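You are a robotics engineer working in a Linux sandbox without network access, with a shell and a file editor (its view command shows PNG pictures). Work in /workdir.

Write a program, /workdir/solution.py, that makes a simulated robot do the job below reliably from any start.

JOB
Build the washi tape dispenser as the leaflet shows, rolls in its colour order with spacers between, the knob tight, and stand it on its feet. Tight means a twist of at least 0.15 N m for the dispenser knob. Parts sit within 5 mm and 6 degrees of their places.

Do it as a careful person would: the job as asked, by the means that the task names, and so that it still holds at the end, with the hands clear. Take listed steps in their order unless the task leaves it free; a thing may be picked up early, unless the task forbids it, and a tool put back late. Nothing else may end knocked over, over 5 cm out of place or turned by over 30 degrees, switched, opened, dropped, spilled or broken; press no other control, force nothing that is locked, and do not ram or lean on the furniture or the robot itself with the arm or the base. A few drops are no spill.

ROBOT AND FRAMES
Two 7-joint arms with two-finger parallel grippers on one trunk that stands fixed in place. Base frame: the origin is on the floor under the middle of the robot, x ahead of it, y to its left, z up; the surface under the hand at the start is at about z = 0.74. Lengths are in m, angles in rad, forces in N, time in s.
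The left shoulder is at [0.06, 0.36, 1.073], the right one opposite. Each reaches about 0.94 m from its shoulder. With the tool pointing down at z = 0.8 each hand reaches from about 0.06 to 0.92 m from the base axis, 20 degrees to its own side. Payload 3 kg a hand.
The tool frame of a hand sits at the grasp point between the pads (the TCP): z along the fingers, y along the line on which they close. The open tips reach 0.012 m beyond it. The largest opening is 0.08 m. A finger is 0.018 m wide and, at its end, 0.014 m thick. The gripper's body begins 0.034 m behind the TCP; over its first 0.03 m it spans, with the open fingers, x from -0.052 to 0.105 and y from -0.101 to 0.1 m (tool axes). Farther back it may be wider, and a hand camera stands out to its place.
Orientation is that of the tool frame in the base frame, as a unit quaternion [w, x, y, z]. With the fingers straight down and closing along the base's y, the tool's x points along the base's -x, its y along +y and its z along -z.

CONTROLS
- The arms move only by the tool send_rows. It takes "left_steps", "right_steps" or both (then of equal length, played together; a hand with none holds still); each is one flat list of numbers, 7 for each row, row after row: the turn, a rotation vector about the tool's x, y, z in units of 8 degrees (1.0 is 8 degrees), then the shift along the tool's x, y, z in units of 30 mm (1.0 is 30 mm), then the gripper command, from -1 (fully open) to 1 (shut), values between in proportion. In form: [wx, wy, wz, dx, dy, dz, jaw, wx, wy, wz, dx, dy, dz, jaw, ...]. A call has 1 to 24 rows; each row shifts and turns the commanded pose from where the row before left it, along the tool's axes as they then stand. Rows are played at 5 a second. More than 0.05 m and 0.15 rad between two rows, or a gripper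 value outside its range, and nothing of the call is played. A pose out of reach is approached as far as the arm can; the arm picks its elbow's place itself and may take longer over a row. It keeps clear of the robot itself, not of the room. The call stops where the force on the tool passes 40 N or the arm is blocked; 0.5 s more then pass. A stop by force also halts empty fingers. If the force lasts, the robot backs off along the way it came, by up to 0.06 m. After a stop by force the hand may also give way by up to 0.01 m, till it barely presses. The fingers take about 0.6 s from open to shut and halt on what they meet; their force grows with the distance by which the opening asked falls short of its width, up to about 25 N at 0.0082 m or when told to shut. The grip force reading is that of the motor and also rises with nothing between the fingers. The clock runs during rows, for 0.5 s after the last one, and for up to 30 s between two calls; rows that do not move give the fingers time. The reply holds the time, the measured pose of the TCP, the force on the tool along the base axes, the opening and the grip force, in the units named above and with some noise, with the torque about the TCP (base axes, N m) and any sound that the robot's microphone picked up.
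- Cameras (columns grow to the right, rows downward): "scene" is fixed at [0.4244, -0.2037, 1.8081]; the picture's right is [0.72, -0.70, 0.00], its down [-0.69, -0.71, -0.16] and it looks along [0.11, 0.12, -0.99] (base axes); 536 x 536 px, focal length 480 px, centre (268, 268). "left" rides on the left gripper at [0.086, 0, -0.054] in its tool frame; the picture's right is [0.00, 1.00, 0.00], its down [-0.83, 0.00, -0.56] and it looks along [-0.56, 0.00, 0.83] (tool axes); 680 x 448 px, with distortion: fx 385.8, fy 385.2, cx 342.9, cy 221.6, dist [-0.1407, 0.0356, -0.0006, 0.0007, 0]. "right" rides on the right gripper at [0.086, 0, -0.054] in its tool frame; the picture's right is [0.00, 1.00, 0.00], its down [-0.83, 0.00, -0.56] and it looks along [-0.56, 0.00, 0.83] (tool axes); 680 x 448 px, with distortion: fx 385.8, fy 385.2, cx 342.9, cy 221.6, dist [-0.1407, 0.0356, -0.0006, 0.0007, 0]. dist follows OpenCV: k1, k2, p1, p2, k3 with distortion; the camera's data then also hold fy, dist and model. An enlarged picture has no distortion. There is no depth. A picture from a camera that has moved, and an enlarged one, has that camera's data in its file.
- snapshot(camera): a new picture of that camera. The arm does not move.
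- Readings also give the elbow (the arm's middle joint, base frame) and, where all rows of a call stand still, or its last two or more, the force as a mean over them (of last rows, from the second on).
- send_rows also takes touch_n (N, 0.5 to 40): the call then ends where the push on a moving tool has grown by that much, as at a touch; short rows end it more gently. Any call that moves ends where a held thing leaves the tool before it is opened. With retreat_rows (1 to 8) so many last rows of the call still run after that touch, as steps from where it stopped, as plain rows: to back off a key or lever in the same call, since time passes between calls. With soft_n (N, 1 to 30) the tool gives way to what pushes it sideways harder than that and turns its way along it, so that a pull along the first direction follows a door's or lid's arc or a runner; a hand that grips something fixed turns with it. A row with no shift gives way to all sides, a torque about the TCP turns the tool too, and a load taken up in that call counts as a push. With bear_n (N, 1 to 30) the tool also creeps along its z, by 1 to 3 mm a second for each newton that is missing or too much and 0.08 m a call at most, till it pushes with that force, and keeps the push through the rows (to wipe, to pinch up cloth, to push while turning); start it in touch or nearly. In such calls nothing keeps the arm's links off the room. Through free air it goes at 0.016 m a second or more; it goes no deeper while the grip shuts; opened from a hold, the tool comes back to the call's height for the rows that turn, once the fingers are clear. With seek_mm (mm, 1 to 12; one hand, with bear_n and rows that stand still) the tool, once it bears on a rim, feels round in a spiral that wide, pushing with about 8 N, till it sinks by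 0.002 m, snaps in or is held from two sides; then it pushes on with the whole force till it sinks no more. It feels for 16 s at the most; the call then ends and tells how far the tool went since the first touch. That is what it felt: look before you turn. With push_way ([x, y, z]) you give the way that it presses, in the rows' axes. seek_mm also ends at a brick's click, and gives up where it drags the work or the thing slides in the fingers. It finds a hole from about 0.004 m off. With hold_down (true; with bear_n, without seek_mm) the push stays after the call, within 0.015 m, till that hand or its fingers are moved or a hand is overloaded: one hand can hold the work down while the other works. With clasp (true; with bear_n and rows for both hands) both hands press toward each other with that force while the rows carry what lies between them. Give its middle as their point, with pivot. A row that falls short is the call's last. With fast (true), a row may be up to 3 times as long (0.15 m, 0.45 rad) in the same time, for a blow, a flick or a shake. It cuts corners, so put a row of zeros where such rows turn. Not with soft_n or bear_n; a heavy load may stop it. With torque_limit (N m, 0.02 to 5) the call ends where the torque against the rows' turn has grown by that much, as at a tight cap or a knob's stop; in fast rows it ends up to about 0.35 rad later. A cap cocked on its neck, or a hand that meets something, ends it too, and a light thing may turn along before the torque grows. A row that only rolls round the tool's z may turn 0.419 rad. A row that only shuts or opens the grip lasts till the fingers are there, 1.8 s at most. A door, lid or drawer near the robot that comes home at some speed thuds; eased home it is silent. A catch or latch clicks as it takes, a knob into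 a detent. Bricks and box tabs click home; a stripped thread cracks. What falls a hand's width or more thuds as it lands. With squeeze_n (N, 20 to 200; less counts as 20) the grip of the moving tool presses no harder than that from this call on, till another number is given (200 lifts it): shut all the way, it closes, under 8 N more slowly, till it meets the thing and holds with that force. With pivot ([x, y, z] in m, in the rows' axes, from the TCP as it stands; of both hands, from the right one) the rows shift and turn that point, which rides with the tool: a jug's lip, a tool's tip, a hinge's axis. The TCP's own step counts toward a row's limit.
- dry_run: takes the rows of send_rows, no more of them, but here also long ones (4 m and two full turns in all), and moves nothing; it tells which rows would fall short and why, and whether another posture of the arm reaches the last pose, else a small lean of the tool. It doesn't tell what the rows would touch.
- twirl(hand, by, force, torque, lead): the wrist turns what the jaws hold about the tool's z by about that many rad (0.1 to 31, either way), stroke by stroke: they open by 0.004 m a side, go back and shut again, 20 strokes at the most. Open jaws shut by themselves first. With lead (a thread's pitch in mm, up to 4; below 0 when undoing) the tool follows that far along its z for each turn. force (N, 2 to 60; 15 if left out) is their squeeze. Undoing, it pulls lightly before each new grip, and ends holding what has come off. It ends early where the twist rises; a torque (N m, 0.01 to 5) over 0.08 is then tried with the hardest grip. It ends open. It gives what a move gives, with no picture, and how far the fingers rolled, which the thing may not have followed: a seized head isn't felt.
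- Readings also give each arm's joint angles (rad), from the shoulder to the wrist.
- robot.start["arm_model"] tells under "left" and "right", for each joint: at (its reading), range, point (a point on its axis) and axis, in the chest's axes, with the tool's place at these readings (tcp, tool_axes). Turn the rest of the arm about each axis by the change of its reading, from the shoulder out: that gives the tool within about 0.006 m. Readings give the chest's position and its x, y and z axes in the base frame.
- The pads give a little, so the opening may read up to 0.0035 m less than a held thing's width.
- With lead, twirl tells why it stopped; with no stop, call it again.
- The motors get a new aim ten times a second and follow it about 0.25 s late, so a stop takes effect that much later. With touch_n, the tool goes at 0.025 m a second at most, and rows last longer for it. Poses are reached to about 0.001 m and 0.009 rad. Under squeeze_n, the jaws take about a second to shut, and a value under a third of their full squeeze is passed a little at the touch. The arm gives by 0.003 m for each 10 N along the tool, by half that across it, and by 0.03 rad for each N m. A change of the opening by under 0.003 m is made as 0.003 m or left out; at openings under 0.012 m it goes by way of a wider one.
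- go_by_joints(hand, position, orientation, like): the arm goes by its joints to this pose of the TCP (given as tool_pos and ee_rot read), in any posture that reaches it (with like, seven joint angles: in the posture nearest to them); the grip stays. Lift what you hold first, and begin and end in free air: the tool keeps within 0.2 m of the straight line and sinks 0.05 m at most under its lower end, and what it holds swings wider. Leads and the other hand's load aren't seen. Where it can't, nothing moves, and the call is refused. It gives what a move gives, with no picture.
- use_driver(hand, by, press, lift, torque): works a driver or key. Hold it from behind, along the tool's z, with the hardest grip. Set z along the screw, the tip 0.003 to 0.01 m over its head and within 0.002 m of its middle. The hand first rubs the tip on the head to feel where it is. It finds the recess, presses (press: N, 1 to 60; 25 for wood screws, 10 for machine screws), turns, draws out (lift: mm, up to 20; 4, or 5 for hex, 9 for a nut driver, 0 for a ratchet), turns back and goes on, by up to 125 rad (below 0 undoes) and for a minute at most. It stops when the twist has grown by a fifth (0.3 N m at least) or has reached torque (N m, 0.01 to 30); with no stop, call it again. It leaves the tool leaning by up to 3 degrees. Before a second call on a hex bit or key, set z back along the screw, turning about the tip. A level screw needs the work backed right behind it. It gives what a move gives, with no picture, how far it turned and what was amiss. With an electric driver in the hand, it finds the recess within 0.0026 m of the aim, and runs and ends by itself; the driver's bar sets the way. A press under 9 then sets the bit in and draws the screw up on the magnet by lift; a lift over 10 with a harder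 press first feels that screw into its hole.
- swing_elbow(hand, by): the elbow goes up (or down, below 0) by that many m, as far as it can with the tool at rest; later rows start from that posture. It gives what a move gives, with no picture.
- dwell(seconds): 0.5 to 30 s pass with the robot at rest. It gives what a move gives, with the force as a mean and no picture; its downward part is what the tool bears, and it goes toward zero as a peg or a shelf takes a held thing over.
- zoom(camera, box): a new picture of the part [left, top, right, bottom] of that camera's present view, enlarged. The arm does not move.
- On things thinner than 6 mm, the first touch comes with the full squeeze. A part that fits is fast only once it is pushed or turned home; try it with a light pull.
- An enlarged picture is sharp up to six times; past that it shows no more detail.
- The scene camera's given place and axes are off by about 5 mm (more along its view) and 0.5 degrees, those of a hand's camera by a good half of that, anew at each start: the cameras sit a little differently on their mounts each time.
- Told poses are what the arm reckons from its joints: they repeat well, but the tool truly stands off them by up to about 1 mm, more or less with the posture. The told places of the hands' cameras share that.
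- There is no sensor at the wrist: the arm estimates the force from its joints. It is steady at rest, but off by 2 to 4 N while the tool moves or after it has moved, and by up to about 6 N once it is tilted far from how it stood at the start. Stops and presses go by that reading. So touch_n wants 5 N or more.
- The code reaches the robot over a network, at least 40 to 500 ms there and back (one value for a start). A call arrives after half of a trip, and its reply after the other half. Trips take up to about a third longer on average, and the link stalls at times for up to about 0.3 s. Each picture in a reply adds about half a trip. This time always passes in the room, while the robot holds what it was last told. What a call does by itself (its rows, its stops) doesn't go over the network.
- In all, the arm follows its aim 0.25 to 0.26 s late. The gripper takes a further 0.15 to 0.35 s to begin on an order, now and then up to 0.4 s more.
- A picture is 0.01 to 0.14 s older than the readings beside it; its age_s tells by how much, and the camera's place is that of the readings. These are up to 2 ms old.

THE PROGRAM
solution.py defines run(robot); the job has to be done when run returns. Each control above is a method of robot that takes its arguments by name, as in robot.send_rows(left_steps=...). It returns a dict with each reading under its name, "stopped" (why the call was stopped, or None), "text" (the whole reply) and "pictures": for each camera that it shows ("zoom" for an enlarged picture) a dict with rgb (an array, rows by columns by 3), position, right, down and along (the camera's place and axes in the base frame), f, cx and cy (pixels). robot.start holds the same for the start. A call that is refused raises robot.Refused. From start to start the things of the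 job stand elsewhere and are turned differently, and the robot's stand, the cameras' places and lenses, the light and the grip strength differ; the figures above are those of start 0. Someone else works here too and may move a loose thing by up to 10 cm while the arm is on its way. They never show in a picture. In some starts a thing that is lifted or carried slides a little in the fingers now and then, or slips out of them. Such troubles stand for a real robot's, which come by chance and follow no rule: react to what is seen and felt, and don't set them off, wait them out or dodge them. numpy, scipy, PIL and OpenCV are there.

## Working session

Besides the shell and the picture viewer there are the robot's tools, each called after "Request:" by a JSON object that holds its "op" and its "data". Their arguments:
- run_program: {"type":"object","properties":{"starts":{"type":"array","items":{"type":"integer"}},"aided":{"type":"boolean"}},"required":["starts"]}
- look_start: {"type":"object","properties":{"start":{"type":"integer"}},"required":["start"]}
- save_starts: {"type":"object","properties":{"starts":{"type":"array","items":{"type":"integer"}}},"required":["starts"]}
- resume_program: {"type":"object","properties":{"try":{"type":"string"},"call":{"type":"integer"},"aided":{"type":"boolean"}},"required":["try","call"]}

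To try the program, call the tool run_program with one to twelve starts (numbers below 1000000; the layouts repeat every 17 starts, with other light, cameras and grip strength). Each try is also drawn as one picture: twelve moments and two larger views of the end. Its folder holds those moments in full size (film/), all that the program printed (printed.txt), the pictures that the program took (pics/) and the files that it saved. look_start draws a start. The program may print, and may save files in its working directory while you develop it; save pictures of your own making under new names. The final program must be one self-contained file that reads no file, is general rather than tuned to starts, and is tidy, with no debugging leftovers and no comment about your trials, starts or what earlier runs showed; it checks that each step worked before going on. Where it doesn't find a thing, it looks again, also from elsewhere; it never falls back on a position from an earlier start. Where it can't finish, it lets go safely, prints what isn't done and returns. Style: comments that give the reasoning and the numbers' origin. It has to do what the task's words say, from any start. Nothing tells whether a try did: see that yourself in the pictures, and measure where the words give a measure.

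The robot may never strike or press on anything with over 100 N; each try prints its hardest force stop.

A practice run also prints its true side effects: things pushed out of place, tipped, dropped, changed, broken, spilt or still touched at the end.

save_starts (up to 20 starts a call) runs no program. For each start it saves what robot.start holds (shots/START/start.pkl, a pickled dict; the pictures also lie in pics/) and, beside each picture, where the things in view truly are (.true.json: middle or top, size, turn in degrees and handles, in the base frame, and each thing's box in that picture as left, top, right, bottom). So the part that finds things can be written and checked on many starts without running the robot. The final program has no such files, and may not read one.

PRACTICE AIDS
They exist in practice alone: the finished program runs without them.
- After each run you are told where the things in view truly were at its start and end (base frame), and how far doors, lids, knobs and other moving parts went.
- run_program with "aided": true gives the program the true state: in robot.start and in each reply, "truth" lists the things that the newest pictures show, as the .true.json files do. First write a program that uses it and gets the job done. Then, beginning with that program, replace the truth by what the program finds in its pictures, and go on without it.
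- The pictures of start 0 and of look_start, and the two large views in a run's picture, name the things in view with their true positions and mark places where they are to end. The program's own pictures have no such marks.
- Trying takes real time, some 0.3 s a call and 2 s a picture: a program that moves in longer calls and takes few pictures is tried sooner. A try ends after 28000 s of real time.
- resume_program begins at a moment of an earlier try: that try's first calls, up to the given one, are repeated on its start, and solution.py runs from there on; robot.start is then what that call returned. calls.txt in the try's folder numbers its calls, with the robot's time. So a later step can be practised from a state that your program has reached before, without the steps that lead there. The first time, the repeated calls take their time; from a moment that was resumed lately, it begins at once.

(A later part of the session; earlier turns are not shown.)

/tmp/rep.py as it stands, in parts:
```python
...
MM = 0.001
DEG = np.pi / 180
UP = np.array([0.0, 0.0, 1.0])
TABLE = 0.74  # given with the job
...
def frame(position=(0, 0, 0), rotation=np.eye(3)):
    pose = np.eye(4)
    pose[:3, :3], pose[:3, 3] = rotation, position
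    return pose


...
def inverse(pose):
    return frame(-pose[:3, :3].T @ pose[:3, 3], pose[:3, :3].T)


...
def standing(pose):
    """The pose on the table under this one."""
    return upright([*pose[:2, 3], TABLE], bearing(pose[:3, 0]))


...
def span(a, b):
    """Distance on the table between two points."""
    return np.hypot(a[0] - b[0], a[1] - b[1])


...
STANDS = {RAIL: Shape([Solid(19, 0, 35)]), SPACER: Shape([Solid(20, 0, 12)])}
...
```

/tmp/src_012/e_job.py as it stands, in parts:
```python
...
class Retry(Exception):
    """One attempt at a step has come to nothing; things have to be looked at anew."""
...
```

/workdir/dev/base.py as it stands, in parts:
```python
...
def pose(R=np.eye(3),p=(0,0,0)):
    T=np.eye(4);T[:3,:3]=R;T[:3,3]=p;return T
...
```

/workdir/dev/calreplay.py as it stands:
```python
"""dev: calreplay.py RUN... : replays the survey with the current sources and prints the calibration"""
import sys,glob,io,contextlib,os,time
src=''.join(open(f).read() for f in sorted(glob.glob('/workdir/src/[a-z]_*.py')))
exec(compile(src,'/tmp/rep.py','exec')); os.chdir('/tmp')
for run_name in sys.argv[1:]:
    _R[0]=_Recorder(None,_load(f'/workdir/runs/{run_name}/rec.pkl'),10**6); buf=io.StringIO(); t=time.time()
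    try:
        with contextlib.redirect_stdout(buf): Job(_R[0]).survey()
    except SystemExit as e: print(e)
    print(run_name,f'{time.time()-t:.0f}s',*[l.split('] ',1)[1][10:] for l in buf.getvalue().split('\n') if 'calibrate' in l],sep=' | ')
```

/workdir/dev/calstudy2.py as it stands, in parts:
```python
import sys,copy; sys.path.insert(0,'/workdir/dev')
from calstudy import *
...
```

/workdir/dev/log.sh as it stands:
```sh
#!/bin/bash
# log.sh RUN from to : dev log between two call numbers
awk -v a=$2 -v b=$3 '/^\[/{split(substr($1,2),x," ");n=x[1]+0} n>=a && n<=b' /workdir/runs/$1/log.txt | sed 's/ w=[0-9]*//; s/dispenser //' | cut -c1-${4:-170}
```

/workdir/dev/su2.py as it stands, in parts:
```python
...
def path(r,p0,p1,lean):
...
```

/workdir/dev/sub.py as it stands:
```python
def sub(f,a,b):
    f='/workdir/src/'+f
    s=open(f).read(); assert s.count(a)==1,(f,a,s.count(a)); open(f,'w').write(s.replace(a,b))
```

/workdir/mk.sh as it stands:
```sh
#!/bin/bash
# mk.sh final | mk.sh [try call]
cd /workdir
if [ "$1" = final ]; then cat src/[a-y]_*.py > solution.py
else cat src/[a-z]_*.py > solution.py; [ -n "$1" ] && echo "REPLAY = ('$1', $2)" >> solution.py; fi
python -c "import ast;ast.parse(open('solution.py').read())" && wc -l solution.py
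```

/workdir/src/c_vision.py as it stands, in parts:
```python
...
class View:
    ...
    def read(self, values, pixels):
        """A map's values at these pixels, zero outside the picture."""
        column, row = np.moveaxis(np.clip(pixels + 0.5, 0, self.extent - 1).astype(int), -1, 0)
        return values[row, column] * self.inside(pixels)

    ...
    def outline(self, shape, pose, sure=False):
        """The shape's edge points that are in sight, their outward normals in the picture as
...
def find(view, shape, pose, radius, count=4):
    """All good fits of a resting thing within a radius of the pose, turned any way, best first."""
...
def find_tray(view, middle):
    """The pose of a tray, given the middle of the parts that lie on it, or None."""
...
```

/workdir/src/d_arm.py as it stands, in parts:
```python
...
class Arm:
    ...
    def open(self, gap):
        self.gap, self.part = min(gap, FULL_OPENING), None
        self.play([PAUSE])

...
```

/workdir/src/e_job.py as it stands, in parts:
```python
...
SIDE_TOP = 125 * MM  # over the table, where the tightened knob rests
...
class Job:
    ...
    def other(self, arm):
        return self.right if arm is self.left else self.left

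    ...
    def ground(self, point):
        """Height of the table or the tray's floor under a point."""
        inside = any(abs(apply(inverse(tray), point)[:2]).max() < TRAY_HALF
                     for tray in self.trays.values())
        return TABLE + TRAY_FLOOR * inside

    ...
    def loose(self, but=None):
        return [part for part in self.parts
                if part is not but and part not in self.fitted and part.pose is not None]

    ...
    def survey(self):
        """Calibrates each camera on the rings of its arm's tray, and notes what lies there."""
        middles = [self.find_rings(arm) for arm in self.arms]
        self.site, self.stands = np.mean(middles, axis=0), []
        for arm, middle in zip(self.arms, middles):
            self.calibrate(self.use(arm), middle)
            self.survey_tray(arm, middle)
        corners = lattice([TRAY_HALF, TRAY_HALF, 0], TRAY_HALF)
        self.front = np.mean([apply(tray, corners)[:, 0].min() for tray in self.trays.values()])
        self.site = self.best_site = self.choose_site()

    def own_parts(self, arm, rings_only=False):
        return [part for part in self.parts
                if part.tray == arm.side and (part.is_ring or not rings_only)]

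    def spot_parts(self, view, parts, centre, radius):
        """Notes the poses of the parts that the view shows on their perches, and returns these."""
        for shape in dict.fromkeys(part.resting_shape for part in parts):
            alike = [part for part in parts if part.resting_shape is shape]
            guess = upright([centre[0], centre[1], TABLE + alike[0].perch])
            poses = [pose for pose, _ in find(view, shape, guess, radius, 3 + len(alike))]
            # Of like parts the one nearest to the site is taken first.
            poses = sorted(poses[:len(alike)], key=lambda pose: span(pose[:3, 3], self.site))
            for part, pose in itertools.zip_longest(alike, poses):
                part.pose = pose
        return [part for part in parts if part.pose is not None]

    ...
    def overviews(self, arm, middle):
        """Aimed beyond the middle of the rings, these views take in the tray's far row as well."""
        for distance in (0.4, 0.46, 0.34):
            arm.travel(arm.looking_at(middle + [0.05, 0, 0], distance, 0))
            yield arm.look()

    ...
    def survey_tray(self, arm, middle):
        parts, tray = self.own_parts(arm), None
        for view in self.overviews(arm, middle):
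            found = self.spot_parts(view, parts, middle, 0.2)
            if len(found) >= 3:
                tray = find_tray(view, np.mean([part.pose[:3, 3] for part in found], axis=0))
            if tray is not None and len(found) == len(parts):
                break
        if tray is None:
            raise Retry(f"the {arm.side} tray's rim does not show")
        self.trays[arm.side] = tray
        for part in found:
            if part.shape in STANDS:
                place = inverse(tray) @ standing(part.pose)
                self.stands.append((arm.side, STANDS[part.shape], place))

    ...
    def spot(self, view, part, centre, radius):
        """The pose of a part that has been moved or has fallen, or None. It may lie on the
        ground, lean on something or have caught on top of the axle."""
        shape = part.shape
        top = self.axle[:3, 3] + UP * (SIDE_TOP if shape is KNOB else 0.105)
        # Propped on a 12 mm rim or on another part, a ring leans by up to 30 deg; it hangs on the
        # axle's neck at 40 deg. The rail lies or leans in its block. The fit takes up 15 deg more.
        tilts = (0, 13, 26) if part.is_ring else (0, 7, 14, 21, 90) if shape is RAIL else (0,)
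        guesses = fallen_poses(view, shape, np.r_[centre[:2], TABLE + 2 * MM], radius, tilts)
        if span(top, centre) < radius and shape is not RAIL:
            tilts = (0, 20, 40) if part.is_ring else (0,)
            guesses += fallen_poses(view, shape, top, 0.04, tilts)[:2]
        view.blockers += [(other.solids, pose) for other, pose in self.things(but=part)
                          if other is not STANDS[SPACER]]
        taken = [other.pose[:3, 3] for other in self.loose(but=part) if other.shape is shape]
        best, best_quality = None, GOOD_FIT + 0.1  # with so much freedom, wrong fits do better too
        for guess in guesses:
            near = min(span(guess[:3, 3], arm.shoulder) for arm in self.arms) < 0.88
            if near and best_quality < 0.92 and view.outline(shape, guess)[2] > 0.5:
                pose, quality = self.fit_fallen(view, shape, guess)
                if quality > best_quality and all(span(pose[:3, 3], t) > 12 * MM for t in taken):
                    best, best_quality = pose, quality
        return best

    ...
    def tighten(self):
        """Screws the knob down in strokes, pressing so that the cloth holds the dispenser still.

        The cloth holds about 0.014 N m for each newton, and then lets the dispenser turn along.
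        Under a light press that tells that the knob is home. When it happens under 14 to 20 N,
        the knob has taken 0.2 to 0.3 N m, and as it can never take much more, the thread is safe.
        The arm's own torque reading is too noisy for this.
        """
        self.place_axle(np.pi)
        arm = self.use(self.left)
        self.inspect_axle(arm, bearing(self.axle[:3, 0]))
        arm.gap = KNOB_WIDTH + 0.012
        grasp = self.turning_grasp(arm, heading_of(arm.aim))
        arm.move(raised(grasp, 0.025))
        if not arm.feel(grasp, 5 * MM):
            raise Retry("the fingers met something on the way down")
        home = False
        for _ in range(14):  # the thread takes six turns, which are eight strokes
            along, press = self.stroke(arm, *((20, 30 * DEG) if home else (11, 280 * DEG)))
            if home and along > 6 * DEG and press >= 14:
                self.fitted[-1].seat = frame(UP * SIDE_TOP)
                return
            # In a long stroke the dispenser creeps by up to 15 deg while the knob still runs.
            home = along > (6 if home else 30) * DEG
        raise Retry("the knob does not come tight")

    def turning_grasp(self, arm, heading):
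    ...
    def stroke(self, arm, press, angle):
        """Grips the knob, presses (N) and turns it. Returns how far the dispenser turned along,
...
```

```bash
cd /workdir && dev/log.sh 025_start108 28 141 140 | grep -v "fit " | head -70
```

```text
[28 t=42] calibrate right n=29 res 0.015 mount [ 84.93   0.2  -52.95] [ 1.9  0.8 -2. ]
[30 t=45] choose_site [ 0.6049 -0.1103  0.74  ]
[30 t=45] survey site [ 0.6049 -0.1103  0.74  ] front 0.467 trays ['[601.  149.3 740. ] yaw -1.0 tilt 0.0', '[ 608.8 -369.9  740. ] yaw 1.6 
[36 t=58] see_axle True [ 600.7 -151.1  740. ] yaw 139.7 tilt 0.0 true axle d=[-0.5  0.3  0. ] yaw 50.0 tilt 0
[39 t=65] close right True 0.0284 F -0.1
[44 t=76] see_axle True [ 604.8 -109.5  740. ] yaw -15.9 tilt 0.0 true axle d=[0.2 0.  0. ] yaw -106.0 tilt 0
[45 t=79] plan_grasp rail [680.5 196.5 748. ] yaw 0.0 tilt 0.0 left gap 0.0290 turn 0 (0, 0, 0) clear [ 69. 115.]
[50 t=85] close left True 0.0125 F 4.8
[52 t=89] measure_held [-2.1 -0.5  0.5] axis [-0.2 -0.4] true tape rail d=[ 0.5 -1.6 -1.8] yaw -83.0 tilt 0
[52 t=89] see_axle True [ 604.  -111.8  740. ] yaw -15.8 tilt 0.0 true axle d=[-0.6 -2.3  0. ] yaw -106.0 tilt 0
[55 t=96] measure_held [-1.6 -0.5  0.2] axis [-0.2 -0.4] true tape rail d=[ 0.6 -1.2 -0.7] yaw -83.0 tilt 0
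[56 t=96] close_up [ 604.6 -111.3  739. ] yaw -15.8 tilt 0.0
[58 t=97] measure_held [-1.4 -0.5  0. ] axis [-0.1 -0.4] true tape rail d=[ 0.4 -1.5 -0.9] yaw -83.0 tilt 0
[60 t=99] correct err [ 0.19 -0.01  0.59]
[61 t=100] lower left -0.4 F 3.3
[64 t=103] is_seated rail True ======
[65 t=106] plan_grasp side [ 593.7 -155.7  752. ] yaw 137.6 tilt 0.0 right gap 0.0720 turn 0 (0, 0, 0) clear [4.4439 0.    ]
[67 t=111] spot side [ 605.1 -114.   742.5] yaw -16.2 tilt 3.3 true axle d=[  2.8  -4.3 -61.4] yaw -106.0 tilt 0
[67 t=111] choose_site [ 0.6949 -0.0753  0.74  ]
[70 t=138] see_axle True [ 604.6 -112.5  740. ] yaw -15.3 tilt 0.0 true axle d=[-0.  -2.2  0. ] yaw -106.0 tilt 0
[73 t=144] close left True 0.0284 F 3.0
[78 t=150] see_axle True [695.  -75.2 740. ] yaw -9.7 tilt 0.0 true axle d=[ 0.3 -2.1  0. ] yaw -100.0 tilt 0
[79 t=153] plan_grasp side [ 605.1 -114.   742.5] yaw -16.2 tilt 3.3 right gap 0.0720 turn 0 (0, 0, 0) clear [18.6438  0.    ]
[81 t=157] spot None
[83 t=160] spot side [693.7 -75.9 743.9] yaw -11.5 tilt 4.3 true axle d=[  1.2  -2.8 -60.3] yaw -100.0 tilt 0
[84 t=160] spot None
[86 t=192] spot side [693.7 -73.6 739.8] yaw -10.4 tilt 0.1 true axle d=[  1.5  -0.7 -63.7] yaw -100.0 tilt 0
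[87 t=192] spot None
[89 t=228] spot None
[92 t=255] spot None
[95 t=259] spot side [ 697.2 -375.5  744. ] yaw -88.7 tilt 0.0 true side d=[ 7.  -2.6 -7.5] yaw -179.0 tilt 0
[96 t=259] spot side [ 692.1 -374.5  750.5] yaw -88.8 tilt 0.3 true side d=[ 1.8 -1.6 -1.1] yaw -179.0 tilt 0
[96 t=259] choose_site [ 0.6299 -0.0803  0.74  ]
[99 t=283] see_axle True [695.7 -75.5 740. ] yaw -9.8 tilt 0.0 true axle d=[ 1.1 -2.4  0. ] yaw -100.0 tilt 0
[102 t=289] close left True 0.0285 F 2.8
[107 t=294] see_axle True [628.8 -81.6 740. ] yaw -13.5 tilt 0.0 true axle d=[ 0.2 -2.6  0. ] yaw -103.0 tilt 0
[108 t=298] plan_grasp side [ 692.1 -374.5  750.5] yaw -88.8 tilt 0.3 right gap 0.0720 turn 0 (0, 0, 0) clear [ 0.     42.9111]
[110 t=301] spot side [ 690.7 -375.   750.6] yaw -88.5 tilt 0.4 true side d=[ 0.4 -2.  -0.9] yaw -179.0 tilt 0
[113 t=315] close right True 0.0552 F -0.2
[115 t=319] measure_held [2.7 0.1 1.3] axis [-0.1 -0.2] true side d=[ 3.  -0.3 -1.1] yaw -103.0 tilt 0
[115 t=319] see_axle True [628.9 -78.6 740. ] yaw -13.6 tilt 0.0 true axle d=[ 0.3  0.4 -0. ] yaw -103.0 tilt 0
[116 t=319] close_up [629.1 -78.8 739.9] yaw -13.6 tilt 0.0
[117 t=319] close_up [585.1 -76.5 740.9] yaw -13.6 tilt 0.0
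[119 t=322] measure_held [2.8 0.1 1.3] axis [ 0.  -0.1] true side d=[ 4.1 -0.4 -0.8] yaw -103.0 tilt 0
[126 t=327] correct err [-0.45 -0.04  0.02]
[127 t=330] lower left 0.4 F 0.0
[130 t=333] is_seated side True ======
[133 t=339] see_axle True [628.9 -81.1 740. ] yaw -13.4 tilt 0.0 true axle d=[ 0.3 -2.1  0. ] yaw -103.0 tilt 0
[136 t=345] close left True 0.0048 F 4.2
[141 t=350] see_axle True [ 605.2 -110.3  740. ] yaw -15.9 tilt 0.0 true axle d=[ 0.6 -1.8  0. ] yaw -106.0 tilt 0
[141 t=350] plan_grasp knob [679.5 101.9 744. ] yaw 0.0 tilt 0.0 left gap 0.0460 turn 0 (0, 0, 0) clear [17.1496 18.    ]
```

```bash
cd /workdir
python - <<'E'
import sys; sys.path.insert(0,'/workdir/dev')
from sub import sub
f='e_job.py'
sub(f,'''            poses = [pose for pose, _ in find(view, shape, guess, radius, 3 + len(alike))]
''','''            poses = [pose for pose, _ in find(view, shape, guess, radius, 3 + len(alike))
                     if alike[0].tray not in self.trays or self.ground(pose[:3, 3]) > TABLE]
''')
sub(f,'''        parts, tray = self.own_parts(arm), None
        for view in self.overviews(arm, middle):
            found = self.spot_parts(view, parts, middle, 0.2)
            if len(found) >= 3:
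                tray = find_tray(view, np.mean([part.pose[:3, 3] for part in found], axis=0))
            if tray is not None and len(found) == len(parts):
                break
        if tray is None:
            raise Retry(f"the {arm.side} tray's rim does not show")
        self.trays[arm.side] = tray
        for part in found:
            if part.shape in STANDS:
                place = inverse(tray) @ standing(part.pose)
''','''        """Notes the tray and its parts. Until it is known, the axle's base may pass for the side."""
        parts = self.own_parts(arm)
        for view in self.overviews(arm, middle):
            found = self.spot_parts(view, parts, middle, 0.2)
            if len(found) >= 3 and arm.side not in self.trays:
                tray = find_tray(view, np.mean([part.middle for part in found], axis=0))
                if tray is not None:
                    self.trays[arm.side] = tray
            if sum(self.ground(part.middle) > TABLE for part in found) == len(parts):
                break
        if arm.side not in self.trays:
            raise Retry(f"the {arm.side} tray's rim does not show")
        for part in found:
            if part.shape in STANDS:
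                place = inverse(self.trays[arm.side]) @ standing(part.pose)
''')
sub(f,'''        self.site, self.stands = np.mean(middles, axis=0), []
''','''        self.site, self.trays, self.stands = np.mean(middles, axis=0), {}, []
''')
sub(f,'''        taken = [other.pose[:3, 3] for other in self.loose(but=part) if other.shape is shape]
''','''        # Other spacers look the same as this one, and the base plate has the side's outline.
        twins = [other.pose for other in self.loose(but=part) if other.shape is shape]
        twins = np.array([*twins, self.axle])[:, :3, 3]
''')
sub(f,'''                if quality > best_quality and all(span(pose[:3, 3], t) > 12 * MM for t in taken):
''','''                apart = np.linalg.norm(twins - pose[:3, 3], axis=1).min()
                if quality > best_quality and apart > 14 * MM:
''')
sub(f,'''        Under a light press that tells that the knob is home. When it happens under 14 to 20 N,
        the knob has taken 0.2 to 0.3 N m, and as it can never take much more, the thread is safe.
        The arm's own torque reading is too noisy for this.
''','''        Under a light press that tells that the knob is home. When it happens under 20 to 24 N,
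        the knob has taken about 0.3 N m, and as it can never take much more, the thread is safe.
        Weak fingers slide under that press and make do with 14 N or more, which is still 0.2 N m.
        The arm's own torque reading is too noisy for this.
''')
sub(f,'''        home = False
        for _ in range(14):  # the thread takes six turns, which are eight strokes
            along, press = self.stroke(arm, *((20, 30 * DEG) if home else (11, 280 * DEG)))
            if home and along > 6 * DEG and press >= 14:
                self.fitted[-1].seat = frame(UP * SIDE_TOP)
                return
            # In a long stroke the dispenser creeps by up to 15 deg while the knob still runs.
            home = along > (6 if home else 30) * DEG
        raise Retry("the knob does not come tight")
''','''        presses = [24, 23, 21, 19, 18, 18, 18]
        for _ in range(12):  # the thread takes six turns, which are eight strokes
            # In a long stroke the dispenser creeps by up to 20 deg while the knob still runs.
            home = self.stroke(arm, 11, 280 * DEG)[0] > 30 * DEG
            while home and presses:
                asked = presses.pop(0)
                along, press = self.stroke(arm, asked, 36 * DEG)
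                if along > 6 * DEG and press >= asked - 4:
                    self.fitted[-1].seat = frame(UP * SIDE_TOP)
                    return
                home = along > 6 * DEG or not press
        raise Retry("the knob does not come tight")
''')
E
awk 'length>100{print FILENAME": "FNR}' src/[a-e]*; sed -n '/def survey(self)/,/def own_parts/p' src/e_job.py
```

```text
src/e_job.py: 279
    def survey(self):
        """Calibrates each camera on the rings of its arm's tray, and notes what lies there."""
        middles = [self.find_rings(arm) for arm in self.arms]
        self.site, self.trays, self.stands = np.mean(middles, axis=0), {}, []
        for arm, middle in zip(self.arms, middles):
            self.calibrate(self.use(arm), middle)
            self.survey_tray(arm, middle)
        corners = lattice([TRAY_HALF, TRAY_HALF, 0], TRAY_HALF)
        self.front = np.mean([apply(tray, corners)[:, 0].min() for tray in self.trays.values()])
        self.site = self.best_site = self.choose_site()

    def own_parts(self, arm, rings_only=False):
```

```bash
cd /workdir && python - <<'E'
import sys; sys.path.insert(0,'/workdir/dev')
from sub import sub
f='e_job.py'
s=open('src/'+f).read(); i=s.index('        presses = [24, 23'); j=s.index('        raise Retry("the knob does not come tight")')
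s=s[:i]+'''        home, presses = False, iter((24, 23, 21, 19))
        for _ in range(18):  # the thread takes six turns, which are eight strokes
            asked = next(presses, 18) if home else 11
            along, press = self.stroke(arm, asked, (36 if home else 280) * DEG)
            if home and along > 6 * DEG and press >= asked - 4:
                self.fitted[-1].seat = frame(UP * SIDE_TOP)
                return
            # In a long stroke the dispenser creeps by up to 20 deg while the knob still runs.
            home = (along > 6 * DEG or not press) if home else along > 30 * DEG
'''+s[j:]
open('src/'+f,'w').write(s)
sub(f,'"""Notes the tray and its parts. Until it is known, the axle\'s base may pass for the side."""','"""Notes the tray and its parts. Without the tray, the base plate may pass for the side."""')
E
awk 'length>100{print FILENAME": "FNR}' src/[a-e]*; python dev/calreplay.py 025_start108; ./mk.sh
```

```text
025_start108 | 8s | left n=34 res 0.027 mount [ 82.93  -1.44 -56.56] [-0.2  2.   1.6] | right n=29 res 0.015 mount [ 84.93   0.2  -52.95] [ 1.9  0.8 -2. ]
1955 solution.py
```

```bash
cd /workdir && ls && wc -l src/*.py solution.py && cat mk.sh
```

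```text
cal
dev
keep
mk.sh
mki.sh
pics
runs
shots
solution.py
src
start0
view
   127 src/a_geometry.py
   194 src/b_shapes.py
   336 src/c_vision.py
   245 src/d_arm.py
   960 src/e_job.py
    93 src/z_dev.py
  1955 solution.py
  3910 total
#!/bin/bash
# mk.sh final | mk.sh [try call]
cd /workdir
if [ "$1" = final ]; then cat src/[a-y]_*.py > solution.py
else cat src/[a-z]_*.py > solution.py; [ -n "$1" ] && echo "REPLAY = ('$1', $2)" >> solution.py; fi
python -c "import ast;ast.parse(open('solution.py').read())" && wc -l solution.py
```

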